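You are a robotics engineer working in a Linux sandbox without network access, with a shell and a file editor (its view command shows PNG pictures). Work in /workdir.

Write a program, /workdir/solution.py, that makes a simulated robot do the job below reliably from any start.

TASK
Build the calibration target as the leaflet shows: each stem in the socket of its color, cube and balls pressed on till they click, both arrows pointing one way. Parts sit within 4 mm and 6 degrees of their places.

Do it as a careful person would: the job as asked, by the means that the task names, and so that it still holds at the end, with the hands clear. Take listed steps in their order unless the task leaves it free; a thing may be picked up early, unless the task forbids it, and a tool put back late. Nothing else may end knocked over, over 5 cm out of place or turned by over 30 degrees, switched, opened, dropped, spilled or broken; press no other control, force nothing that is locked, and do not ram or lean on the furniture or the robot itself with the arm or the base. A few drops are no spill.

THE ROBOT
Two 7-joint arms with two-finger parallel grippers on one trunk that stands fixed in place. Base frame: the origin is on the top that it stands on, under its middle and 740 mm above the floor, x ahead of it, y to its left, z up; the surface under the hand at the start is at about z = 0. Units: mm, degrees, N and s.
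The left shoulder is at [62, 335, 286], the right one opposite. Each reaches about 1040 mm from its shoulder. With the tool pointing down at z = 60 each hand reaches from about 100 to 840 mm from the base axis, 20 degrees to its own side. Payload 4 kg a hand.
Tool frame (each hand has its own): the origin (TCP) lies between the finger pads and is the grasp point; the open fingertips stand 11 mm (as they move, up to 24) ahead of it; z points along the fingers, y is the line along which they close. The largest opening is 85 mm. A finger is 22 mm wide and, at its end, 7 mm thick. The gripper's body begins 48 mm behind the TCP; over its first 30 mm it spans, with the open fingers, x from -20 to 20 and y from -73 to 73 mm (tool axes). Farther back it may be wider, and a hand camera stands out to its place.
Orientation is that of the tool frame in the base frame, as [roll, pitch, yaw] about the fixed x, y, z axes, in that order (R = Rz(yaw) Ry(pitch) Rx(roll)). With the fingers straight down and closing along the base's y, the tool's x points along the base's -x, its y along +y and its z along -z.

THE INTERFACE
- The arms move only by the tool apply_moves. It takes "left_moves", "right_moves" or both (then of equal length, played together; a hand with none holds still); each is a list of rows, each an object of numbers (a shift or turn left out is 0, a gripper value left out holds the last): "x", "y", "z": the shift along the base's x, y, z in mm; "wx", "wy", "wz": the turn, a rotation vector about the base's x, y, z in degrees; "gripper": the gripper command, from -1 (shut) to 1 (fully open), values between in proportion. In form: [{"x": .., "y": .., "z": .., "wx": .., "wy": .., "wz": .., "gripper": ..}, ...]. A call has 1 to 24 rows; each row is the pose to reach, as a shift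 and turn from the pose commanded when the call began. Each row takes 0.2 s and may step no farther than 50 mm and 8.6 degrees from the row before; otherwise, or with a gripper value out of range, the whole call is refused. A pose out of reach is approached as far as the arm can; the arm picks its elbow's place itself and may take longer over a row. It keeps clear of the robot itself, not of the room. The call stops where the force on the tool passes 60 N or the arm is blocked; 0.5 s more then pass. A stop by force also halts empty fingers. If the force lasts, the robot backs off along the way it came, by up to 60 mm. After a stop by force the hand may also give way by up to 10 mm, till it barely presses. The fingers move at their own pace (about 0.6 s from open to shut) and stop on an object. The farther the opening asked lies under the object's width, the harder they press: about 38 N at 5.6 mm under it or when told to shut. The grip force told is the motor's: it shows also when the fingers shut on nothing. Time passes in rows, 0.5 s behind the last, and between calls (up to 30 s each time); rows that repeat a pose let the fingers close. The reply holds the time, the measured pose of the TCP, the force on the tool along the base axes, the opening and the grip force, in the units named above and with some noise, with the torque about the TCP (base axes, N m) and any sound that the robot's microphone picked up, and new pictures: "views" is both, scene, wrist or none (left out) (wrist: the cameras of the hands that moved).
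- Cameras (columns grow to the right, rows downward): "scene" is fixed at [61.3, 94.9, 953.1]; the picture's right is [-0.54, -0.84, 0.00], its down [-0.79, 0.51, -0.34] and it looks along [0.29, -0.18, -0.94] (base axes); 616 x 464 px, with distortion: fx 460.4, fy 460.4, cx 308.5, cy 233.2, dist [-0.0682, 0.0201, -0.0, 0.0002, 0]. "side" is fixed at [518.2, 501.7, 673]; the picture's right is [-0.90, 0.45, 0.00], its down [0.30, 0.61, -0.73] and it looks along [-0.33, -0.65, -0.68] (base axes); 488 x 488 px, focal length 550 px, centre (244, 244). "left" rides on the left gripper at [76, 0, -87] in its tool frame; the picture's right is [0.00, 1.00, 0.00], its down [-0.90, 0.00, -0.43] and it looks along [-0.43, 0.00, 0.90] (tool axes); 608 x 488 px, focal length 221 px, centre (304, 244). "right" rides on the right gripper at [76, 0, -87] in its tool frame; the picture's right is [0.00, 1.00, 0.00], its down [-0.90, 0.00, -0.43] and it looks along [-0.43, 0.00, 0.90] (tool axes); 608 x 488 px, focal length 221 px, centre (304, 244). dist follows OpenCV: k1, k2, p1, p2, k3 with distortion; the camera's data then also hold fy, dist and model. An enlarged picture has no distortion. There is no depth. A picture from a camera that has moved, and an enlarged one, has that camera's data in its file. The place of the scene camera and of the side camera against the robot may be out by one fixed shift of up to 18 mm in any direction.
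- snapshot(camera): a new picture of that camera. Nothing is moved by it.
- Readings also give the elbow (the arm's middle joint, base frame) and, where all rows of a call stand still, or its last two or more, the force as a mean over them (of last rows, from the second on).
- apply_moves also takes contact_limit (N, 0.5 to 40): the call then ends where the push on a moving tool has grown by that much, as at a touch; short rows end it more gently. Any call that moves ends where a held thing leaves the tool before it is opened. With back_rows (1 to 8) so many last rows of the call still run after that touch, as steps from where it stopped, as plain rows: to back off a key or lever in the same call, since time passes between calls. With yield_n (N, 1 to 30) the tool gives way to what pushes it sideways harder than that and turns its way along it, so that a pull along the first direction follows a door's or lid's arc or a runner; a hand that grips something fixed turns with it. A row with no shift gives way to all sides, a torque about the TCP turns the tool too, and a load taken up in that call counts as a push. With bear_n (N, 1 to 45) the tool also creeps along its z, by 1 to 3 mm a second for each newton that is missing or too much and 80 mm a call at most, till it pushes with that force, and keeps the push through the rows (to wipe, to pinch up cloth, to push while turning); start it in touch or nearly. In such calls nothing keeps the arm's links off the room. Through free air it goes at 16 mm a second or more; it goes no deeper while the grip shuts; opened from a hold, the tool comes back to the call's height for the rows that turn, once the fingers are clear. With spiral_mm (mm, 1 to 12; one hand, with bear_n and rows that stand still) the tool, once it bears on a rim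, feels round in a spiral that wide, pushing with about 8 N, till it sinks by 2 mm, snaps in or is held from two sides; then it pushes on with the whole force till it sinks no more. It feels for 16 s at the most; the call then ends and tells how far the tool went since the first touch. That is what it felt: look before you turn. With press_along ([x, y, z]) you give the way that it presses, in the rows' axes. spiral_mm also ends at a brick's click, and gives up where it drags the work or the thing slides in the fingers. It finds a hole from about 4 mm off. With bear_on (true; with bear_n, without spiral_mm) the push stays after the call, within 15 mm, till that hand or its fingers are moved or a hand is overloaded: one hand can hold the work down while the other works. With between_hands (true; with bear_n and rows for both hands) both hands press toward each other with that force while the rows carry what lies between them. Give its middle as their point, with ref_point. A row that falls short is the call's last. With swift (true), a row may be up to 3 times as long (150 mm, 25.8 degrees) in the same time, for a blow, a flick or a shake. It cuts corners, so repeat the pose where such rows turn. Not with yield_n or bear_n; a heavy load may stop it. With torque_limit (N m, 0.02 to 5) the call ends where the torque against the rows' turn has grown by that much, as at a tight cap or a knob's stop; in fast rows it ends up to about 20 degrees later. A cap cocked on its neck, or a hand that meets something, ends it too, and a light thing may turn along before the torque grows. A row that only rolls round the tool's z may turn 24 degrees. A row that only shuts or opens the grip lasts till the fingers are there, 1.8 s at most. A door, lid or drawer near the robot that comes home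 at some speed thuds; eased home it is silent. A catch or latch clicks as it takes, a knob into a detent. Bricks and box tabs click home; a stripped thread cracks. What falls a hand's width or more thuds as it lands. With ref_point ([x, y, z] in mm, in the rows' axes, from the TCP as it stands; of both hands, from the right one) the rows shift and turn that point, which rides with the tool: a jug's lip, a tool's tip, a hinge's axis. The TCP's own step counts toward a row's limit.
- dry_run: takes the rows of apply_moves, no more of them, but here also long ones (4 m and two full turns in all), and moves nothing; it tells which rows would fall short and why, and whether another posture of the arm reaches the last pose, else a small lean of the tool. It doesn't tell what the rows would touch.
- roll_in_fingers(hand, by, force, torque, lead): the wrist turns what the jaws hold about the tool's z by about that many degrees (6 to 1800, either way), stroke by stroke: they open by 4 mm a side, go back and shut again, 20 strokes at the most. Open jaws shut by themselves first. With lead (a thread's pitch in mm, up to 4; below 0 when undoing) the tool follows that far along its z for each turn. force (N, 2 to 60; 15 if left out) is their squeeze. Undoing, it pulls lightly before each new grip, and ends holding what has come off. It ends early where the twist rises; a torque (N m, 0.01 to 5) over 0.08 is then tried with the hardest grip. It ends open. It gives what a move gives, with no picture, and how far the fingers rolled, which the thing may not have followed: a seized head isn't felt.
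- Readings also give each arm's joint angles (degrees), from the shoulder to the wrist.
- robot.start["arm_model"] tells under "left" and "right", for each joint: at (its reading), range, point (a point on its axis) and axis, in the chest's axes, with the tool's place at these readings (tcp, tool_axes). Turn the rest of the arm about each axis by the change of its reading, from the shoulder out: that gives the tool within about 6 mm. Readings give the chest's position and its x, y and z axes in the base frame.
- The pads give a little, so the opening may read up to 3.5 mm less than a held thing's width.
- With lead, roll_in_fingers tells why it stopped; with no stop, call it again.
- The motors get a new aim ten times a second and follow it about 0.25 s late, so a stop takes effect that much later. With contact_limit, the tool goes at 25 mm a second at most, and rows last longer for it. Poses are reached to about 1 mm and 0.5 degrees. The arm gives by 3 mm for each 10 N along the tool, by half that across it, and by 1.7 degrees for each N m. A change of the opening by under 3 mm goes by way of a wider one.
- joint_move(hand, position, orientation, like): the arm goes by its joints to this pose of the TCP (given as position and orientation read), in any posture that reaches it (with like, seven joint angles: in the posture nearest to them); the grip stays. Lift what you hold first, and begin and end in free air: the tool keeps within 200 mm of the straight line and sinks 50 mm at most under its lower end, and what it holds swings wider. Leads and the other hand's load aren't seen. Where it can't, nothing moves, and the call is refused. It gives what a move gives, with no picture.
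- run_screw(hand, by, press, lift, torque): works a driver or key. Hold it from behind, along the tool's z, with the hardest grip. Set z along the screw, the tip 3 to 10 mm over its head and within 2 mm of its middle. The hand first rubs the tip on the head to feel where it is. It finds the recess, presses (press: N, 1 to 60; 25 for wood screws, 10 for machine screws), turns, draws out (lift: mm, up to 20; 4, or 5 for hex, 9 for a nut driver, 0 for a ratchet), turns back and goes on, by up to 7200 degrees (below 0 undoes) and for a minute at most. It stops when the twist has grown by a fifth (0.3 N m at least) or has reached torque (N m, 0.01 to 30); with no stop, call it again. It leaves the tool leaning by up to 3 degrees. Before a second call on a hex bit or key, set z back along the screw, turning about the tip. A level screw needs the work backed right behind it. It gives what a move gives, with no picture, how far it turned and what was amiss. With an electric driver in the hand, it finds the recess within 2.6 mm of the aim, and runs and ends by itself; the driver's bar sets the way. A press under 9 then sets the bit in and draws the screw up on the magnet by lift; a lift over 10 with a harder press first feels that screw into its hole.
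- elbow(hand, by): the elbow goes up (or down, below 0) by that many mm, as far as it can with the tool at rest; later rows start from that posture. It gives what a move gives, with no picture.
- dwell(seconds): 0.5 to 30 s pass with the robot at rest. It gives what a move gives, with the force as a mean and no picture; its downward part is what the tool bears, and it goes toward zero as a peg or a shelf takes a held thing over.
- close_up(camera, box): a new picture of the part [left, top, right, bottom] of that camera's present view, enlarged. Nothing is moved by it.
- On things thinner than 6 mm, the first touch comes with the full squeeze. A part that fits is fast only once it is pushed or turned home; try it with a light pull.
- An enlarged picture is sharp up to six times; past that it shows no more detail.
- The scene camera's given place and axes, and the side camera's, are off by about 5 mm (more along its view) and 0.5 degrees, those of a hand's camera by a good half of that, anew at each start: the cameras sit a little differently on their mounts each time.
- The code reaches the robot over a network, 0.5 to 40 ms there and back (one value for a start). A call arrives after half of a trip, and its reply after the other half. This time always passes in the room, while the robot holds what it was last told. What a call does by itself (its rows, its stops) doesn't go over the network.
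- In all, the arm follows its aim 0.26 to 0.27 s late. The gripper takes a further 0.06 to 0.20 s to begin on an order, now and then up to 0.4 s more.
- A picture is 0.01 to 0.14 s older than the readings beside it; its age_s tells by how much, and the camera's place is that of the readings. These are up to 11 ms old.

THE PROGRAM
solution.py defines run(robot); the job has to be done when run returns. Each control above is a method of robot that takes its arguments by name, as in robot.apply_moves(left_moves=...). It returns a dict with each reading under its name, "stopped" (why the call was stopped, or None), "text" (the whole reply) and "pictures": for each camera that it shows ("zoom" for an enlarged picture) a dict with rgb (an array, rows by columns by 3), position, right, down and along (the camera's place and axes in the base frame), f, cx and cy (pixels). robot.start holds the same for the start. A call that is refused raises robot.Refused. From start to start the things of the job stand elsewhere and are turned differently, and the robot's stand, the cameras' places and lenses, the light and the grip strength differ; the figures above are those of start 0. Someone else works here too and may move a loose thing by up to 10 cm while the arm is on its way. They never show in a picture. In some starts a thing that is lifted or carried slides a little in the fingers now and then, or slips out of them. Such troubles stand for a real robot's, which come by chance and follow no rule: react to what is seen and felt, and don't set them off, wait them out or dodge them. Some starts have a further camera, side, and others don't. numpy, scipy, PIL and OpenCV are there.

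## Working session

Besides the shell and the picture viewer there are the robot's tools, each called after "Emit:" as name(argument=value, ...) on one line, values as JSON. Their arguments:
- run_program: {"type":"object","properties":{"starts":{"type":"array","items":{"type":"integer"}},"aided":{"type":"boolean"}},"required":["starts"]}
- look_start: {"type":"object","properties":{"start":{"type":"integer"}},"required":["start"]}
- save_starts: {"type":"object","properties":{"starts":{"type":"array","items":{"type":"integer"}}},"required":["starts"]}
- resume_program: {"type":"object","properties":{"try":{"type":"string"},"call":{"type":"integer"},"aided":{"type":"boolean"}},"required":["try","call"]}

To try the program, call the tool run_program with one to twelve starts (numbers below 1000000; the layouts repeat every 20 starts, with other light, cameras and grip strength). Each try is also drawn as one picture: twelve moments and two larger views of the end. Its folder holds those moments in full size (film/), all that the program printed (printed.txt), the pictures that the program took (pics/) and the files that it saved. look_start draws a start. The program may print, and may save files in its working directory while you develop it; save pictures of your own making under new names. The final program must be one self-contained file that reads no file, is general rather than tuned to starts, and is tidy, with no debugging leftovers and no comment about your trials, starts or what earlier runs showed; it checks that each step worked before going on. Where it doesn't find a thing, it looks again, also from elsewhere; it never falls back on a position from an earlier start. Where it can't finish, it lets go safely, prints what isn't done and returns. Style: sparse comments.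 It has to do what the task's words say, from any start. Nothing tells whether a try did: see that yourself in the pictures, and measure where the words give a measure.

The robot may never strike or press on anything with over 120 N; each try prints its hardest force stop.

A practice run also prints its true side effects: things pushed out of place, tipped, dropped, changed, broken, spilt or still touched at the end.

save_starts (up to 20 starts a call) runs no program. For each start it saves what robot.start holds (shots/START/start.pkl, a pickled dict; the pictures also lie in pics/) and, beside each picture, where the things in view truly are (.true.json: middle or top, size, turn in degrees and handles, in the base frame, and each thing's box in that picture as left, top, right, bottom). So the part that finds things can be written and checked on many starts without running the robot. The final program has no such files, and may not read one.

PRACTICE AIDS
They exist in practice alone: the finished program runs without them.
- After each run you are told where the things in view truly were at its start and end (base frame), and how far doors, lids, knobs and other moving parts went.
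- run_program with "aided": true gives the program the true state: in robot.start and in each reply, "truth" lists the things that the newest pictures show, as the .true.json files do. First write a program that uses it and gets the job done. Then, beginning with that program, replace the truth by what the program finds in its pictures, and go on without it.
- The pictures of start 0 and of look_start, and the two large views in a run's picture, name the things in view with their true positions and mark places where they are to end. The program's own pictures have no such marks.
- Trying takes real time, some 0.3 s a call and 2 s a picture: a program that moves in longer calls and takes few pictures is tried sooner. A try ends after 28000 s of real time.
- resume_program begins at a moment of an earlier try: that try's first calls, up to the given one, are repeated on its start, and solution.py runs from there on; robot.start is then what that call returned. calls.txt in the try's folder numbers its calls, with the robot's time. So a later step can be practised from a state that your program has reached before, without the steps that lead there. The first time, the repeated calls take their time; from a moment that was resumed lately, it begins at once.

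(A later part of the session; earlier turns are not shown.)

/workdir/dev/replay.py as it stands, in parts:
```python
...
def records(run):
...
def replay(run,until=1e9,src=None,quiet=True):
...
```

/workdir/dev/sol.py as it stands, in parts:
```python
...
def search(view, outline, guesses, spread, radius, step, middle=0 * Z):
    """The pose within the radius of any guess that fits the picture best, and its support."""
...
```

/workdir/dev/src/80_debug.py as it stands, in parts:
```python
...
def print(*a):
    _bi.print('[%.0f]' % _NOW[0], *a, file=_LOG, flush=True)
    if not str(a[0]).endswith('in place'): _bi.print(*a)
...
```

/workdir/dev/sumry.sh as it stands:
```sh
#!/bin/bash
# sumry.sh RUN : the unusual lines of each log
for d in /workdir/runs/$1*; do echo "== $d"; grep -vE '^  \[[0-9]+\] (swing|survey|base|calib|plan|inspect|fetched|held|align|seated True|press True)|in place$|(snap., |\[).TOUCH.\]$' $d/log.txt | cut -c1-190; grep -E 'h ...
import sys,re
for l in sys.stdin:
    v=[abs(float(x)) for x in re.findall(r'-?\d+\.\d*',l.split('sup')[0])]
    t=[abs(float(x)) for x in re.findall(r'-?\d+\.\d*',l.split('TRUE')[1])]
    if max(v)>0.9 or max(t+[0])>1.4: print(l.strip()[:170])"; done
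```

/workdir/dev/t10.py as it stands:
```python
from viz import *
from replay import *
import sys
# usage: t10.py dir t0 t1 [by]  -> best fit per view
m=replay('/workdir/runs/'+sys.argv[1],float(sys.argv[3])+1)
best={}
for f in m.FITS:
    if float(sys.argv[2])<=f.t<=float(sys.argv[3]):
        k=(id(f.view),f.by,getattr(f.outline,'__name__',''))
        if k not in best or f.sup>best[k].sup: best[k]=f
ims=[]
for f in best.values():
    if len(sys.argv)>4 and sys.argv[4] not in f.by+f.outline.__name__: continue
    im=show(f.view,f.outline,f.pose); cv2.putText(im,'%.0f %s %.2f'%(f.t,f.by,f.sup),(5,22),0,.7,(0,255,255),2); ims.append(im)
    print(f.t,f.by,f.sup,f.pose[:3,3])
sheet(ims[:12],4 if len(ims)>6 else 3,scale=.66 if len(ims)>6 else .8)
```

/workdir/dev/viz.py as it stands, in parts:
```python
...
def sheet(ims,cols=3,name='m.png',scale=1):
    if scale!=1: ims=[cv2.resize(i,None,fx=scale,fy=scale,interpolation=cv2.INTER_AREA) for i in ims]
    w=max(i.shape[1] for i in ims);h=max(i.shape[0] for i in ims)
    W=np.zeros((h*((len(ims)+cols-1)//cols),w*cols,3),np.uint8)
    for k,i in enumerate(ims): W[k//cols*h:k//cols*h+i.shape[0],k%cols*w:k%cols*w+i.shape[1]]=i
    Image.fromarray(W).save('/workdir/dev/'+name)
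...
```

Emit:
run_program(starts=[4,8,7,12,13,14,15,16,17,18,19], aided=true)

```text
start 4: the program ran to its end; ended at 352 s after 328 calls; force stops 0; side effects: none; picture: runs/018_start4/film.png
truly, at the start (base frame, mm): target base middle [223.0, -65.0, 23.0], turned -82.0 degrees; green stem middle [181.0, 240.0, 58.0], turned -60.0 degrees; red stem middle [206.0, 197.0, 38.0], turned -60.0 degrees; blue stem middle [231.0, 154.0, 68.0], turned -60.0 degrees; yellow stem middle [256.0, 110.0, 48.0], turned -60.0 degrees; marker ball middle [14.0, -127.0, 16.0], turned -32.0 degrees; marker ball middle [82.0, 7.0, 16.0], turned 57.0 degrees; marker ball middle [328.0, -281.0, 16.0], turned -91.0 degrees; marker ball middle [273.0, -202.0, 16.0], turned 44.0 degrees; code cube middle [194.0, -276.0, 20.0], turned 100.0 degrees; leaflet middle [450.0, -6.0, 133.0], turned -89.0 degrees; pen pot middle [455.0, 350.0, 49.0], turned -90.0 degrees; stem holder middle [219.0, 175.0, 11.0], turned -60.0 degrees; notebook middle [455.0, -470.0, 7.0], turned -96.0 degrees
truly, at the end (base frame, mm): target base middle [223.0, -65.0, 23.0], turned -82.0 degrees; green stem middle [281.0, -103.0, 68.0], turned -63.0 degrees; red stem middle [176.0, -15.0, 48.0], turned -52.0 degrees; blue stem middle [264.0, -9.0, 78.0], turned -58.0 degrees; yellow stem middle [198.0, -129.0, 58.0], turned -65.0 degrees; marker ball middle [281.0, -103.0, 128.0], turned -37.0 degrees; marker ball middle [264.0, -9.0, 148.0], turned 46.0 degrees; marker ball middle [176.0, -15.0, 88.0], turned -84.0 degrees; marker ball middle [198.0, -129.0, 108.0], turned 39.0 degrees; code cube middle [223.0, -65.0, 54.0], turned -82.0 degrees; pen pot middle [455.0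, 350.0, 49.0], turned -90.0 degrees; notebook middle [455.0, -470.0, 7.0], turned -96.0 degrees
The target is built.
real seconds 332

start 8: the program ran to its end; ended at 412 s after 381 calls; force stops 0; side effects: none; picture: runs/018_start8/film.png
truly, at the start (base frame, mm): target base middle [181.0, 57.0, 23.0], turned 162.0 degrees; green stem middle [268.0, 395.0, 58.0], turned -104.0 degrees; red stem middle [256.0, 346.0, 38.0], turned -104.0 degrees; blue stem middle [243.0, 298.0, 68.0], turned -104.0 degrees; yellow stem middle [231.0, 249.0, 48.0], turned -104.0 degrees; marker ball middle [424.0, -203.0, 16.0], turned -155.0 degrees; marker ball middle [221.0, -130.0, 16.0], turned -173.0 degrees; marker ball middle [172.0, -248.0, 16.0], turned 9.0 degrees; marker ball middle [323.0, -153.0, 16.0], turned -119.0 degrees; code cube middle [46.0, -187.0, 20.0], turned 58.0 degrees; leaflet middle [473.0, 62.0, 133.0], turned -89.0 degrees; pen pot middle [505.0, 450.0, 49.0], turned -90.0 degrees; stem holder middle [249.0, 322.0, 11.0], turned -104.0 degrees; notebook middle [505.0, -370.0, 7.0], turned -96.0 degrees
truly, at the end (base frame, mm): target base middle [181.0, 57.0, 23.0], turned 162.0 degrees; green stem middle [121.0, 22.0, 68.0], turned -105.0 degrees; red stem middle [246.0, 79.0, 48.0], turned -135.0 degrees; blue stem middle [214.0, -4.0, 78.0], turned -104.0 degrees; yellow stem middle [134.0, 108.0, 58.0], turned -107.0 degrees; marker ball middle [214.0, -4.0, 148.0], turned -160.0 degrees; marker ball middle [246.0, 79.0, 88.0], turned -174.0 degrees; marker ball middle [121.0, 22.0, 128.0], turned 8.0 degrees; marker ball middle [134.0, 108.0, 108.0], turned -123.0 degrees; code cube middle [181.0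, 57.0, 54.0], turned 162.0 degrees; pen pot middle [505.0, 450.0, 49.0], turned -90.0 degrees; notebook middle [505.0, -370.0, 7.0], turned -96.0 degrees; stem holder middle [249.0, 322.0, 11.0], turned -104.0 degrees; leaflet middle [473.0, 62.0, 133.0], turned -89.0 degrees
cube: the left arm falls short
ball on the blue stem: the fingers closed to 0 mm
ball on the blue stem: it has been moved
The target is built.
real seconds 368

start 7: the program ran to its end; ended at 340 s after 323 calls; force stops 0; side effects: none; picture: runs/018_start7/film.png
truly, at the start (base frame, mm): target base middle [358.0, 10.0, 23.0], turned -167.0 degrees; green stem middle [263.0, 334.0, 58.0], turned -100.0 degrees; red stem middle [255.0, 285.0, 38.0], turned -100.0 degrees; blue stem middle [247.0, 236.0, 68.0], turned -100.0 degrees; yellow stem middle [238.0, 186.0, 48.0], turned -100.0 degrees; marker ball middle [266.0, -133.0, 16.0], turned -12.0 degrees; marker ball middle [216.0, -248.0, 16.0], turned 106.0 degrees; marker ball middle [385.0, -135.0, 16.0], turned 123.0 degrees; marker ball middle [326.0, -251.0, 16.0], turned -100.0 degrees; code cube middle [448.0, -229.0, 20.0], turned -58.0 degrees; leaflet middle [612.0, -13.0, 133.0], turned -88.0 degrees; notebook middle [605.0, -420.0, 7.0], turned -96.0 degrees; stem holder middle [251.0, 260.0, 11.0], turned -100.0 degrees; pen pot middle [605.0, 400.0, 49.0], turned -90.0 degrees
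truly, at the end (base frame, mm): target base middle [358.0, 10.0, 23.0], turned -167.0 degrees; green stem middle [325.0, -52.0, 68.0], turned -104.0 degrees; red stem middle [403.0, 62.0, 48.0], turned -100.0 degrees; blue stem middle [418.0, -25.0, 78.0], turned -86.0 degrees; yellow stem middle [292.0, 29.0, 58.0], turned -103.0 degrees; marker ball middle [292.0, 29.0, 108.0], turned -18.0 degrees; marker ball middle [403.0, 62.0, 88.0], turned 104.0 degrees; marker ball middle [418.0, -25.0, 148.0], turned 124.0 degrees; marker ball middle [325.0, -52.0, 128.0], turned -90.0 degrees; code cube middle [358.0, 10.0, 54.0], turned -167.0 degrees; pen pot middle [605.0, 400.0, 49.0], turned -90.0 degrees; notebook middle [605.0, -420.0, 7.0], turned -96.0 degrees; stem holder middle [251.0, 260.0, 11.0], turned -100.0 degrees
The target is built.
real seconds 328

start 12: the program ran to its end; ended at 330 s after 301 calls; force stops 0; side effects: none; picture: runs/018_start12/film.png
truly, at the start (base frame, mm): target base middle [341.0, -48.0, 23.0], turned -89.0 degrees; green stem middle [321.0, 295.0, 58.0], turned -77.0 degrees; red stem middle [332.0, 247.0, 38.0], turned -77.0 degrees; blue stem middle [343.0, 198.0, 68.0], turned -77.0 degrees; yellow stem middle [355.0, 149.0, 48.0], turned -77.0 degrees; marker ball middle [265.0, -297.0, 16.0], turned -176.0 degrees; marker ball middle [323.0, -376.0, 16.0], turned -49.0 degrees; marker ball middle [456.0, -254.0, 16.0], turned -91.0 degrees; marker ball middle [184.0, -267.0, 16.0], turned -151.0 degrees; code cube middle [421.0, -182.0, 20.0], turned -77.0 degrees; leaflet middle [619.0, -50.0, 133.0], turned -90.0 degrees; notebook middle [605.0, -470.0, 7.0], turned -96.0 degrees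; stem holder middle [338.0, 222.0, 11.0], turned -77.0 degrees; pen pot middle [605.0, 350.0, 49.0], turned -90.0 degrees
truly, at the end (base frame, mm): target base middle [341.0, -48.0, 23.0], turned -89.0 degrees; green stem middle [394.0, -92.0, 68.0], turned -76.0 degrees; red stem middle [300.0, 7.0, 48.0], turned -75.0 degrees; blue stem middle [388.0, 3.0, 78.0], turned -78.0 degrees; yellow stem middle [309.0, -108.0, 58.0], turned -79.0 degrees; marker ball middle [309.0, -108.0, 108.0], turned -178.0 degrees; marker ball middle [394.0, -92.0, 128.0], turned -47.0 degrees; marker ball middle [388.0, 3.0, 148.0], turned -91.0 degrees; marker ball middle [300.0, 7.0, 88.0], turned -147.0 degrees; code cube middle [341.0, -48.0, 54.0], turned -89.0 degrees; pen pot middle [605.0, 350.0, 49.0], turned -90.0 degrees; stem holder middle [337.0, 223.0, 11.0], turned -77.0 degrees; notebook middle [605.0, -470.0, 7.0], turned -96.0 degrees
The target is built.
real seconds 310

start 13: the program ran to its end; ended at 366 s after 313 calls; force stops 0; side effects: none; picture: runs/018_start13/film.png
truly, at the start (base frame, mm): target base middle [227.0, -79.0, 23.0], turned -100.0 degrees; green stem middle [232.0, 229.0, 58.0], turned -101.0 degrees; red stem middle [222.0, 180.0, 38.0], turned -101.0 degrees; blue stem middle [212.0, 131.0, 68.0], turned -101.0 degrees; yellow stem middle [203.0, 82.0, 48.0], turned -101.0 degrees; marker ball middle [206.0, -248.0, 16.0], turned -59.0 degrees; marker ball middle [352.0, -501.0, 16.0], turned -31.0 degrees; marker ball middle [360.0, -389.0, 16.0], turned -11.0 degrees; marker ball middle [311.0, -267.0, 16.0], turned 29.0 degrees; code cube middle [175.0, -372.0, 20.0], turned 47.0 degrees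; leaflet middle [510.0, -118.0, 133.0], turned -90.0 degrees; notebook middle [505.0, -520.0, 7.0], turned -96.0 degrees; pen pot middle [505.0, 300.0, 49.0], turned -90.0 degrees
truly, at the end (base frame, mm): target base middle [227.0, -79.0, 23.0], turned -100.0 degrees; green stem middle [271.0, -133.0, 68.0], turned -96.0 degrees; red stem middle [197.0, -18.0, 48.0], turned -92.0 degrees; blue stem middle [283.0, -38.0, 78.0], turned -92.0 degrees; yellow stem middle [184.0, -133.0, 58.0], turned -97.0 degrees; marker ball middle [197.0, -18.0, 88.0], turned -49.0 degrees; marker ball middle [283.0, -38.0, 148.0], turned -10.0 degrees; marker ball middle [271.0, -133.0, 128.0], turned -5.0 degrees; marker ball middle [184.0, -133.0, 108.0], turned 33.0 degrees; code cube middle [227.0, -79.0, 54.0], turned -100.0 degrees; pen pot middle [505.0, 300.0, 49.0], turned -90.0 degrees; leaflet middle [510.0, -118.0, 133.0], turned -90.0 degrees; notebook middle [505.0, -520.0, 7.0], turned -96.0 degrees
The target is built.
real seconds 357

start 14: the program ran to its end; ended at 364 s after 318 calls; force stops 0; side effects: none; picture: runs/018_start14/film.png
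truly, at the start (base frame, mm): target base middle [370.0, -146.0, 23.0], turned -90.0 degrees; green stem middle [301.0, 241.0, 58.0], turned -101.0 degrees; red stem middle [291.0, 192.0, 38.0], turned -101.0 degrees; blue stem middle [282.0, 143.0, 68.0], turned -101.0 degrees; yellow stem middle [272.0, 94.0, 48.0], turned -101.0 degrees; marker ball middle [190.0, -154.0, 16.0], turned -113.0 degrees; marker ball middle [400.0, -341.0, 16.0], turned 26.0 degrees; marker ball middle [389.0, 63.0, 16.0], turned 104.0 degrees; marker ball middle [231.0, -279.0, 16.0], turned -109.0 degrees; code cube middle [377.0, -282.0, 20.0], turned -71.0 degrees; leaflet middle [580.0, -47.0, 133.0], turned -89.0 degrees; notebook middle [605.0, -520.0, 7.0], turned -96.0 degrees; stem holder middle [287.0, 167.0, 11.0], turned -101.0 degrees; pen pot middle [605.0, 300.0, 49.0], turned -90.0 degrees; parts bin middle [605.0, -820.0, 63.0], turned -88.0 degrees
truly, at the end (base frame, mm): target base middle [370.0, -146.0, 23.0], turned -90.0 degrees; green stem middle [422.0, -192.0, 68.0], turned -101.0 degrees; red stem middle [330.0, -90.0, 48.0], turned -102.0 degrees; blue stem middle [418.0, -96.0, 78.0], turned -12.0 degrees; yellow stem middle [336.0, -206.0, 58.0], turned -103.0 degrees; marker ball middle [336.0, -206.0, 108.0], turned -115.0 degrees; marker ball middle [418.0, -96.0, 148.0], turned 24.0 degrees; marker ball middle [330.0, -90.0, 88.0], turned 103.0 degrees; marker ball middle [422.0, -192.0, 128.0], turned -110.0 degrees; code cube middle [370.0, -146.0, 54.0], turned -90.0 degrees; pen pot middle [605.0, 300.0, 49.0], turned -90.0 degrees; notebook middle [605.0, -520.0, 7.0], turned -96.0 degrees; stem holder middle [287.0, 168.0, 11.0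], turned -101.0 degrees
The target is built.
real seconds 330

start 15: the program ran to its end; ended at 345 s after 327 calls; force stops 0; side effects: none; picture: runs/018_start15/film.png
truly, at the start (base frame, mm): target base middle [329.0, 75.0, 23.0], turned 87.0 degrees; green stem middle [377.0, 435.0, 58.0], turned -130.0 degrees; red stem middle [345.0, 397.0, 38.0], turned -130.0 degrees; blue stem middle [313.0, 358.0, 68.0], turned -130.0 degrees; yellow stem middle [281.0, 320.0, 48.0], turned -130.0 degrees; marker ball middle [403.0, -112.0, 16.0], turned -24.0 degrees; marker ball middle [276.0, -161.0, 16.0], turned -44.0 degrees; marker ball middle [185.0, 173.0, 16.0], turned 53.0 degrees; marker ball middle [269.0, -70.0, 16.0], turned -22.0 degrees; code cube middle [143.0, 38.0, 20.0], turned 115.0 degrees; leaflet middle [556.0, 44.0, 133.0], turned -87.0 degrees; stem holder middle [329.0, 377.0, 11.0], turned -130.0 degrees; pen pot middle [555.0, 500.0, 49.0], turned -90.0 degrees; notebook middle [555.0, -320.0, 7.0], turned -96.0 degrees
truly, at the end (base frame, mm): target base middle [329.0, 75.0, 23.0], turned 87.0 degrees; green stem middle [279.0, 123.0, 68.0], turned -130.0 degrees; red stem middle [366.0, 17.0, 48.0], turned -129.0 degrees; blue stem middle [279.0, 27.0, 78.0], turned -132.0 degrees; yellow stem middle [366.0, 133.0, 58.0], turned -163.0 degrees; marker ball middle [279.0, 27.0, 148.0], turned -24.0 degrees; marker ball middle [366.0, 133.0, 108.0], turned -47.0 degrees; marker ball middle [279.0, 123.0, 128.0], turned 50.0 degrees; marker ball middle [366.0, 17.0, 88.0], turned -23.0 degrees; code cube middle [329.0, 75.0, 54.0], turned 87.0 degrees; stem holder middle [329.0, 378.0, 11.0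], turned -130.0 degrees; pen pot middle [555.0, 500.0, 49.0], turned -90.0 degrees; notebook middle [555.0, -320.0, 7.0], turned -96.0 degrees; parts bin middle [555.0, -620.0, 63.0], turned -88.0 degrees
The target is built.
real seconds 319

start 16: the program ran to its end; ended at 397 s after 370 calls; force stops 0; side effects: none; picture: runs/018_start16/film.png
truly, at the start (base frame, mm): target base middle [249.0, -58.0, 23.0], turned -25.0 degrees; green stem middle [328.0, 277.0, 58.0], turned -111.0 degrees; red stem middle [310.0, 230.0, 38.0], turned -111.0 degrees; blue stem middle [292.0, 184.0, 68.0], turned -111.0 degrees; yellow stem middle [274.0, 137.0, 48.0], turned -111.0 degrees; marker ball middle [339.0, -277.0, 16.0], turned 69.0 degrees; marker ball middle [134.0, -228.0, 16.0], turned 7.0 degrees; marker ball middle [299.0, -385.0, 16.0], turned -6.0 degrees; marker ball middle [306.0, -476.0, 16.0], turned 89.0 degrees; code cube middle [451.0, -341.0, 20.0], turned -167.0 degrees; leaflet middle [512.0, -5.0, 133.0], turned -89.0 degrees; notebook middle [555.0, -470.0, 7.0], turned -96.0 degrees; pen pot middle [555.0, 350.0, 49.0], turned -90.0 degrees; stem holder middle [301.0, 207.0, 11.0], turned -111.0 degrees; parts bin middle [555.0, -770.0, 63.0], turned -88.0 degrees
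truly, at the end (base frame, mm): target base middle [249.0, -58.0, 23.0], turned -25.0 degrees; green stem middle [312.0, -30.0, 68.0], turned -105.0 degrees; red stem middle [181.0, -71.0, 48.0], turned -101.0 degrees; blue stem middle [223.0, 6.0, 78.0], turned -118.0 degrees; yellow stem middle [289.0, -114.0, 58.0], turned -103.0 degrees; marker ball middle [181.0, -71.0, 88.0], turned 63.0 degrees; marker ball middle [312.0, -30.0, 128.0], turned 12.0 degrees; marker ball middle [289.0, -114.0, 108.0], turned 0.0 degrees; marker ball middle [223.0, 6.0, 148.0], turned 96.0 degrees; code cube middle [249.0, -58.0, 54.0], turned -24.0 degrees; pen pot middle [555.0, 350.0, 49.0], turned -90.0 degrees; notebook middle [555.0, -470.0, 7.0], turned -96.0 degrees; stem holder middle [300.0, 207.0, 11.0], turned -111.0 degrees
The target is built.
real seconds 388

start 17: the program ran to its end; ended at 373 s after 329 calls; force stops 0; side effects: none; picture: runs/018_start17/film.png
truly, at the start (base frame, mm): target base middle [200.0, -128.0, 23.0], turned -68.0 degrees; green stem middle [277.0, 196.0, 58.0], turned -103.0 degrees; red stem middle [266.0, 147.0, 38.0], turned -103.0 degrees; blue stem middle [255.0, 99.0, 68.0], turned -103.0 degrees; yellow stem middle [244.0, 50.0, 48.0], turned -103.0 degrees; marker ball middle [350.0, -35.0, 16.0], turned -3.0 degrees; marker ball middle [458.0, -213.0, 16.0], turned -123.0 degrees; marker ball middle [449.0, -70.0, 16.0], turned 132.0 degrees; marker ball middle [453.0, -316.0, 16.0], turned 27.0 degrees; code cube middle [421.0, -418.0, 20.0], turned 164.0 degrees; leaflet middle [602.0, 26.0, 133.0], turned -90.0 degrees; notebook middle [605.0, -470.0, 7.0], turned -96.0 degrees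; pen pot middle [605.0, 350.0, 49.0], turned -90.0 degrees; stem holder middle [261.0, 123.0, 11.0], turned -103.0 degrees
truly, at the end (base frame, mm): target base middle [200.0, -128.0, 23.0], turned -68.0 degrees; green stem middle [266.0, -151.0, 68.0], turned -100.0 degrees; red stem middle [142.0, -91.0, 48.0], turned -95.0 degrees; blue stem middle [226.0, -64.0, 78.0], turned -99.0 degrees; yellow stem middle [191.0, -197.0, 58.0], turned -96.0 degrees; marker ball middle [142.0, -91.0, 88.0], turned -10.0 degrees; marker ball middle [226.0, -64.0, 148.0], turned -116.0 degrees; marker ball middle [191.0, -197.0, 108.0], turned 138.0 degrees; marker ball middle [266.0, -151.0, 128.0], turned 31.0 degrees; code cube middle [200.0, -128.0, 55.0], turned -68.0 degrees; pen pot middle [605.0, 350.0, 49.0], turned -90.0 degrees; notebook middle [605.0, -470.0, 7.0], turned -96.0 degrees
The target is built.
real seconds 356

start 18: the program ran to its end; ended at 364 s after 354 calls; force stops 0; side effects: none; picture: runs/018_start18/film.png
truly, at the start (base frame, mm): target base middle [261.0, -98.0, 23.0], turned 142.0 degrees; green stem middle [297.0, 305.0, 58.0], turned -97.0 degrees; red stem middle [292.0, 255.0, 38.0], turned -97.0 degrees; blue stem middle [286.0, 205.0, 68.0], turned -97.0 degrees; yellow stem middle [280.0, 156.0, 48.0], turned -97.0 degrees; marker ball middle [364.0, 128.0, 16.0], turned 120.0 degrees; marker ball middle [417.0, -287.0, 16.0], turned -114.0 degrees; marker ball middle [489.0, -209.0, 16.0], turned 150.0 degrees; marker ball middle [337.0, -267.0, 16.0], turned 60.0 degrees; code cube middle [289.0, -413.0, 20.0], turned -153.0 degrees; leaflet middle [649.0, -155.0, 133.0], turned -89.0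 degrees; stem holder middle [289.0, 230.0, 11.0], turned -97.0 degrees; notebook middle [655.0, -470.0, 7.0], turned -96.0 degrees; pen pot middle [655.0, 350.0, 49.0], turned -90.0 degrees
truly, at the end (base frame, mm): target base middle [261.0, -98.0, 23.0], turned 142.0 degrees; green stem middle [192.0, -110.0, 68.0], turned -89.0 degrees; red stem middle [329.0, -101.0, 48.0], turned -88.0 degrees; blue stem middle [270.0, -166.0, 78.0], turned -90.0 degrees; yellow stem middle [234.0, -34.0, 58.0], turned -87.0 degrees; marker ball middle [234.0, -34.0, 108.0], turned 130.0 degrees; marker ball middle [270.0, -166.0, 148.0], turned -106.0 degrees; marker ball middle [329.0, -101.0, 88.0], turned 158.0 degrees; marker ball middle [192.0, -110.0, 128.0], turned 67.0 degrees; code cube middle [261.0, -98.0, 54.0], turned 142.0 degrees; pen pot middle [655.0, 350.0, 49.0], turned -90.0 degrees; stem holder middle [288.0, 230.0, 11.0], turned -97.0 degrees; leaflet middle [649.0, -155.0, 133.0], turned -89.0 degrees
The target is built.
real seconds 347

start 19: the program ran to its end; ended at 356 s after 331 calls; force stops 0; side effects: none; picture: runs/018_start19/film.png
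truly, at the start (base frame, mm): target base middle [281.0, -22.0, 23.0], turned -139.0 degrees; green stem middle [359.0, 329.0, 58.0], turned -83.0 degrees; red stem middle [364.0, 280.0, 38.0], turned -83.0 degrees; blue stem middle [370.0, 230.0, 68.0], turned -83.0 degrees; yellow stem middle [376.0, 180.0, 48.0], turned -83.0 degrees; marker ball middle [230.0, -408.0, 16.0], turned -157.0 degrees; marker ball middle [69.0, -91.0, 16.0], turned 143.0 degrees; marker ball middle [299.0, -401.0, 16.0], turned -33.0 degrees; marker ball middle [344.0, -347.0, 16.0], turned 83.0 degrees; code cube middle [258.0, -224.0, 20.0], turned 69.0 degrees; leaflet middle [564.0, 63.0, 133.0], turned -91.0 degrees; notebook middle [555.0, -420.0, 7.0], turned -96.0 degrees; stem holder middle [367.0, 255.0, 11.0], turned -83.0 degrees; pen pot middle [555.0, 400.0, 49.0], turned -90.0 degrees
truly, at the end (base frame, mm): target base middle [281.0, -22.0, 23.0], turned -139.0 degrees; green stem middle [280.0, -91.0, 68.0], turned -105.0 degrees; red stem middle [298.0, 45.0, 48.0], turned -85.0 degrees; blue stem middle [351.0, -26.0, 78.0], turned -118.0 degrees; yellow stem middle [214.0, -35.0, 58.0], turned -85.0 degrees; marker ball middle [214.0, -35.0, 108.0], turned -148.0 degrees; marker ball middle [351.0, -26.0, 148.0], turned 137.0 degrees; marker ball middle [280.0, -91.0, 128.0], turned -41.0 degrees; marker ball middle [298.0, 45.0, 88.0], turned 80.0 degrees; code cube middle [281.0, -22.0, 54.0], turned -139.0 degrees; pen pot middle [555.0, 400.0, 49.0], turned -90.0 degrees; stem holder middle [367.0, 255.0, 11.0], turned -83.0 degrees; notebook middle [555.0, -420.0, 7.0], turned -96.0 degrees
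The target is built.
real seconds 332
```

```bash
cd /workdir; dev/sumry.sh 018 | cut -c1-200; cp -r dev/src dev/src_018
```

```text
== /workdir/runs/018_start12
[330] The target is built.
[330] real seconds 310
== /workdir/runs/018_start13
[366] The target is built.
[366] real seconds 357
== /workdir/runs/018_start14
[364] The target is built.
[364] real seconds 330
== /workdir/runs/018_start15
[345] The target is built.
[345] real seconds 319
[224] held moved [ 0.1 -0.1 -0.5] [0.  1.4 0. ] sup [0.77, 0.78, 0.91, 0.77, 0.54] TRUE (array([ 1.1,  0.2, -1.3]), 0)
== /workdir/runs/018_start16
  [300] press False [ 0.6  0.8  7.7  0.1 -0.3 -0.4]
  [304] press False [ 0.3 -0.4  7.3  0.   0.1  0.1]
[397] The target is built.
[397] real seconds 388
[99] held moved [0.1 0.  2.2] [ 0.  -0.2 -0.1] sup [0.99, 0.99, 0.99, 0.89, 0.63] TRUE (array([-0.2, -0.1,  2.8]), 1)
[194] held moved [-0.   0.   1.8] [-0.  -0.1 -0. ] sup [0.52, 0.67, 0.48, 0.53, 0.56] TRUE (array([0.2, 0.4, 1.6]), 0)
== /workdir/runs/018_start17
  [98] right (200.5 -127.8 76.0 y22.0 l0.8) F [-1.3 -1.4  0.8] w 39.9 ['heard: pop']
  [360] press False [ 1.1  1.   8.  -0.1 -0.1 -0. ]
[373] The target is built.
[373] real seconds 356
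[92] held moved [0.1 0.1 8.7] [ 0.  -0.1 -0. ] sup [0.19, 0.99, 0.79, 0.7, 0.99] TRUE (array([ 0.2, -0.2,  8.9]), 1)
[190] held moved [0.1 0.  0.8] [ 0. -0. -0.] sup [0.62, 0.69, 0.58, 0.58, 0.61] TRUE (array([0.2, 0.4, 1.6]), 0)
[256] held moved [ 0.  -0.2  0.1] [0.  0.1 0. ] sup [0.73, 0.79, 0.76, 0.5, 0.73] TRUE (array([ 1. , -0.3, -1.6]), 1)
== /workdir/runs/018_start18
[364] The target is built.
[364] real seconds 347
== /workdir/runs/018_start19
  [143] press False [-1.4 -1.  16.2  0.1  0.  -0.3]
[356] The target is built.
[356] real seconds 332
[75] held moved [-0.   0.1  4.8] [ 0.  -0.1 -0.1] sup [0.2, 0.99, 0.94, 0.9, 0.59] TRUE (array([-0.5,  0. ,  4.7]), 0)
== /workdir/runs/018_start4
[352] The target is built.
[352] real seconds 332
== /workdir/runs/018_start7
[340] The target is built.
[340] real seconds 328
== /workdir/runs/018_start8
  [68] left (113.3 -188.0 90.8 y-121.7 l0.2) F [-0.1  0.4  0.5] w 63.0 ['left hand out of reach, approached as far as the arm can: row 4 (row 4: the arm would meet the other arm; shor']
[68] cube: the left arm falls short
[356] ball on the blue stem: the fingers closed to 0 mm
[360] ball on the blue stem: it has been moved
[412] The target is built.
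[412] real seconds 368
```

```bash
cd /workdir; awk -F'[][]' '$2>84 && $2<104' runs/018_start17/log.txt | cut -c1-200; echo; awk -F'[][]' '($2>56 && $2<90)||($2>340 && $2<392)' runs/018_start8/log.txt | cut -c1-220; cd dev; python3 - <<'E'
from replay import *
d,recs=records('/workdir/runs/018_start17')
for i,(n,kw,r) in enumerate(recs):
    if n=='apply_moves' and 93<r['time']<103:
        print(i,r['time'],len(kw['right_moves']),r['right_position'],r['right_width'],r['right_wrist_force'],[l for l in r['text'].split('\n') if l.startswith('heard')], round(kw['right_moves'][-1]['z'],1))
import glob
for run in sorted(glob.glob('/workdir/runs/018*')):
    d,recs=records(run); out=[]
    for i,(n,kw,r) in enumerate(recs):
        if n=='apply_moves' and 'snap' in r['text']:
            h=[k for k in kw if k.endswith('moves')][0][:-6]
            out.append((r[h+'_wrist_force'][2], recs[i+1][2][h+'_wrist_force'][2], round(recs[i+1][2][h+'_position'][2]-r[h+'_position'][2],1)))
    print(run[-8:],out)
E
```

```text
  [85] held moved [ 0.  0. -0.] [-0. -0.  0.] sup [0.99, 0.99, 0.73, 0.77, 0.4] TRUE (array([0.6, 0.5, 0.3]), 0)
  [85] fetched [-0.3 -0.3 -0.   0.  -0.  -0.1] sup [0.73, 0.77, 0.4] w 39.9 TRUE (array([-0.6,  0.5, 25. ]), 0)
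  [91] base (200.0 -128.0 -0.0 y-158.1 l0.0) True sup [0.89]
  [92] held moved [0.1 0.1 8.7] [ 0.  -0.1 -0. ] sup [0.19, 0.99, 0.79, 0.7, 0.99] TRUE (array([ 0.2, -0.2,  8.9]), 1)
  [92] align (200.2 -128.1 74.2 y22.0 l0.2) change [ 0.   0.   8.7  0.  -0.1  0. ] sup [0.79]
  [97] right (200.1 -128.2 74.3 y22.0 l0.5) F [-1.2  0.9 -4.4] w 39.9 ['heard: snap', 'TOUCH']
  [97] press True [-0.1 -0.1  0.1 -0.   0.3  0. ]
  [98] right (200.5 -127.8 76.0 y22.0 l0.8) F [-1.3 -1.4  0.8] w 39.9 ['heard: pop']
  [100] seated True 0.99 [ 0.   0.3  1.2 -0.2 -0.   0.2]
[100] cube: in place
  [100] plan blue stem right (250.0 100.0 112.0 y15.0 l0.0) height 177 2

  [60] inspect (45.3 -186.7 0.0 y-31.7 l0.0) sup [0.83, 0.99, 0.99, 0.99, 0.76, 0.75] TRUE (array([ 0.7, -0.3, -0. ]), 0)
  [60] plan cube left (45.3 -186.7 32.0 y-121.7 l0.0) height 97 4
  [68] left (113.3 -188.0 90.8 y-121.7 l0.2) F [-0.1  0.4  0.5] w 63.0 ['left hand out of reach, approached as far as the arm can: row 4 (row 4: the arm would meet the other arm; shor']
[68] cube: the left arm falls short
  [70] plan cube left (45.3 -186.7 32.0 y148.3 l0.0) height 97 1
  [73] inspect (45.9 -186.4 -0.0 y-31.7 l0.0) sup [0.8, 0.98, 0.99, 0.99, 0.76, 0.75] TRUE (array([ 0.1, -0.6,  0. ]), 0)
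  [73] plan cube left (45.9 -186.4 32.0 y148.3 l0.0) height 97 1
  [83] held moved [ 0.1  0.  -0.2] [-0.  -0.1  0. ] sup [0.99, 0.99, 0.81, 0.74, 0.78] TRUE (array([ 0.7, -0.2, -0.2]), 0)
  [83] fetched [ 0.1  0.   0.  -0.   0.   0. ] sup [0.81, 0.74, 0.78] w 39.7 TRUE (array([-1.1,  0.4, 25. ]), 0)
  [88] base (180.5 57.3 -0.0 y72.7 l0.0) True sup [0.81]
  [88] held moved [-0. -0. -0.] [-0.  -0.1  0. ] sup [0.99, 0.99, 0.98, 0.81, 0.74] TRUE (array([ 0. , -0.2,  0.6]), 0)
  [88] align (180.5 57.0 66.8 y-107.6 l0.2) change [-0.3  0.1 -0.  -0.1  0.   0. ] sup [0.79]
[356] ball on the blue stem: the fingers closed to 0 mm
  [360] plan ball on the blue stem right (423.7 -203.9 27.5 y120.0 l0.0) height 252 1
[360] ball on the blue stem: it has been moved
  [375] survey base (180.3 57.4 -0.0 y72.7 l0.0) bal(350 -167.5 0 y0 l0)
  [375] plan ball on the blue stem right (350.0 -167.5 27.5 y0.0 l0.0) height 293 1
  [380] inspect (346.4 -166.9 -0.0 y0.0 l0.0) sup [0.78, 0.61, 0.45, 0.9, 0.89, 0.9] TRUE (array([-0.4, -0.1,  0.5]), 0)
  [380] plan ball on the blue stem right (346.4 -166.9 27.5 y0.0 l0.0) height 190 1
  [390] held moved [-0.  0. -0.] [-0.  0.  0.] sup [0.91, 0.91, 0.59, 0.92, 0.74] TRUE (array([ 0.5, -0.4,  0.7]), 0)
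  [390] fetched [-0.1  0.2  0.   0.  -0.  -0. ] sup [0.59, 0.92, 0.74] w 23.9 TRUE (array([ 0.8,  0.7, 24.5]), 0)
66 93.8 5 [200.7, -128.3, 90.3] 39.9 [-0.8, 0.2, 0.3] [] -11.8
67 96.8 15 [200.1, -128.2, 74.3] 39.9 [-1.2, 0.9, -4.4] ['heard: snap'] -22.0
68 97.8 2 [200.5, -127.8, 76.0] 39.9 [-1.3, -1.4, 0.8] ['heard: pop'] 1.5
69 98.9 2 [200.5, -127.8, 76.0] 63.2 [-0.2, 0.3, -0.6] [] 0.0
70 100.5 5 [200.5, -127.7, 135.2] 63.2 [-0.7, 0.0, 0.1] [] 60.2
74 102.0 3 [199.9, -127.7, 169.1] 35.4 [0.3, 0.4, -0.5] [] 34.2
_start12 [(1.4, -7.0, 0.0), (1.0, -0.5, 1.8), (1.1, -0.2, 1.3), (-0.4, -0.7, 1.6), (0.2, -0.5, 1.6)]
_start13 [(1.1, -4.2, 0.0), (-0.1, -0.2, 2.2), (0.8, -0.6, 0.5), (1.2, -0.6, 0.8), (-0.1, -0.4, 0.8)]
_start14 [(-3.4, -6.4, 0.0), (0.7, -0.1, 1.9), (1.8, 0.4, 2.4), (0.3, 0.6, 1.2), (0.3, -0.9, 2.4)]
_start15 [(0.6, -2.3, 0.0), (0.8, -0.5, 1.9), (0.7, -0.8, 0.7), (1.4, -0.3, 1.3), (0.3, 0.2, 0.7)]
_start16 [(-1.1, -5.7, 0.0), (1.3, 0.1, 1.3), (-0.4, -0.7, 0.9), (0.3, -0.9, 0.9), (0.7, -0.3, 1.9)]
_start17 [(-4.4, 0.8, 1.7), (1.6, 0.3, 1.9), (0.9, 0.1, 1.6), (-0.3, -1.0, 1.7), (1.1, 0.4, 0.8)]
_start18 [(0.4, -7.2, 0.0), (1.3, -0.3, 2.0), (1.3, -0.6, 1.5), (0.3, -0.5, 1.3), (-0.1, 0.1, 0.8)]
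_start19 [(-2.7, -2.9, 0.0), (0.7, 0.3, 2.2), (0.1, -0.1, 1.6), (0.2, -0.4, 1.7), (0.9, -1.0, 0.5)]
8_start4 [(-0.3, -5.5, 0.0), (1.0, -0.7, 1.4), (0.6, -0.3, 0.8), (1.0, -0.7, 0.8), (0.0, -0.5, 2.1)]
8_start7 [(-0.1, -3.0, 0.0), (0.3, -0.7, 1.5), (0.1, -0.5, 1.5), (-0.4, -0.2, 1.1), (0.0, -0.4, 1.5)]
8_start8 [(2.1, 0.0, 0.0), (0.5, 0.2, 1.6), (1.2, 0.1, 0.8), (0.4, -0.9, 0.9), (0.2, -0.5, 1.5)]
```

```bash
cd /workdir; python3 - <<'E'
import glob,re,collections
S=collections.defaultdict(list)
for f in sorted(glob.glob('runs/01[238]_*/log.txt')):
    kind=None; fetched=False
    for l in open(f):
        m=re.search(r'\] plan (cube|ball|\w+ stem)',l)
        if m: kind=m.group(1); fetched=False
        m=re.search(r'\] (inspect|held moved|seated True|fetched).*?(\[?[\d., ]+\]?) (TRUE|\[|w )',l)
        if ' inspect ' in l: S['inspect',kind].append(max(eval(l.split('sup')[1].split('TRUE')[0])[-4:]))
        if 'held moved' in l: S['held',kind].append(max(eval(l.split('sup')[1].split('TRUE')[0])))
        if 'seated True' in l: S['seated',kind].append(float(l.split('True')[1].split()[0]))
for k in sorted(S): v=sorted(S[k]); print(k,len(v),v[:5],v[len(v)//2])
E
cd dev; python3 t10.py 013_start7 340 354 | tail -5; python3 - <<'E'
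import glob
from replay import *
from viz import *
m=replay('/workdir/runs/018_start14',135)
vs=[v for v in m.VIEWS if 85<v.t<135]
print([(v.t,v.size.tolist()) for v in vs])
m2=replay('/workdir/runs/013_start7',354)
sheet([v.rgb for v in vs[1:5]]+[v.rgb for v in m2.VIEWS[-2:]],3,'m.png',.8)
E
```

```text
('held', 'ball') 128 [0.43, 0.79, 0.83, 0.83, 0.84] 0.92
('held', 'blue stem') 32 [0.52, 0.59, 0.59, 0.6, 0.6] 0.66
('held', 'cube') 31 [0.99, 0.99, 0.99, 0.99, 0.99] 0.99
('held', 'green stem') 32 [0.63, 0.63, 0.64, 0.67, 0.68] 0.71
('held', 'red stem') 34 [0.61, 0.61, 0.61, 0.61, 0.62] 0.66
('held', 'yellow stem') 31 [0.66, 0.66, 0.66, 0.66, 0.67] 0.69
('inspect', 'ball') 83 [0.77, 0.8, 0.81, 0.84, 0.85] 0.95
('inspect', 'blue stem') 20 [0.8, 0.84, 0.85, 0.85, 0.85] 0.92
('inspect', 'cube') 32 [0.99, 0.99, 0.99, 0.99, 0.99] 0.99
('inspect', 'green stem') 20 [0.79, 0.8, 0.82, 0.82, 0.85] 0.88
('inspect', 'red stem') 20 [0.84, 0.86, 0.87, 0.87, 0.88] 0.9
('inspect', 'yellow stem') 20 [0.82, 0.84, 0.85, 0.87, 0.87] 0.88
('seated', 'ball') 77 [0.82, 0.85, 0.89, 0.9, 0.9] 0.97
('seated', 'blue stem') 20 [0.85, 0.86, 0.89, 0.9, 0.9] 0.93
('seated', 'cube') 20 [0.99, 0.99, 0.99, 0.99, 0.99] 0.99
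('seated', 'green stem') 20 [0.82, 0.84, 0.84, 0.86, 0.87] 0.91
('seated', 'red stem') 20 [0.82, 0.85, 0.85, 0.85, 0.87] 0.89
('seated', 'yellow stem') 20 [0.73, 0.78, 0.8, 0.81, 0.85] 0.88
352.9 search 0.6557377049180327 [452.2 -26.2  -0. ]
352.9 search 0.5409836065573771 [453.5 -25.1  -0. ]
352.9 search 0.5245901639344263 [455.5 -23.7  -0. ]
[(86.5, [608, 488]), (89.8, [608, 488]), (91.0, [608, 488]), (100.5, [608, 488]), (104.6, [608, 488]), (104.6, [608, 488]), (112.8, [608, 488]), (114.5, [608, 488]), (119.3, [608, 488]), (123.3, [608, 488]), (134.3, [608, 488])]
```

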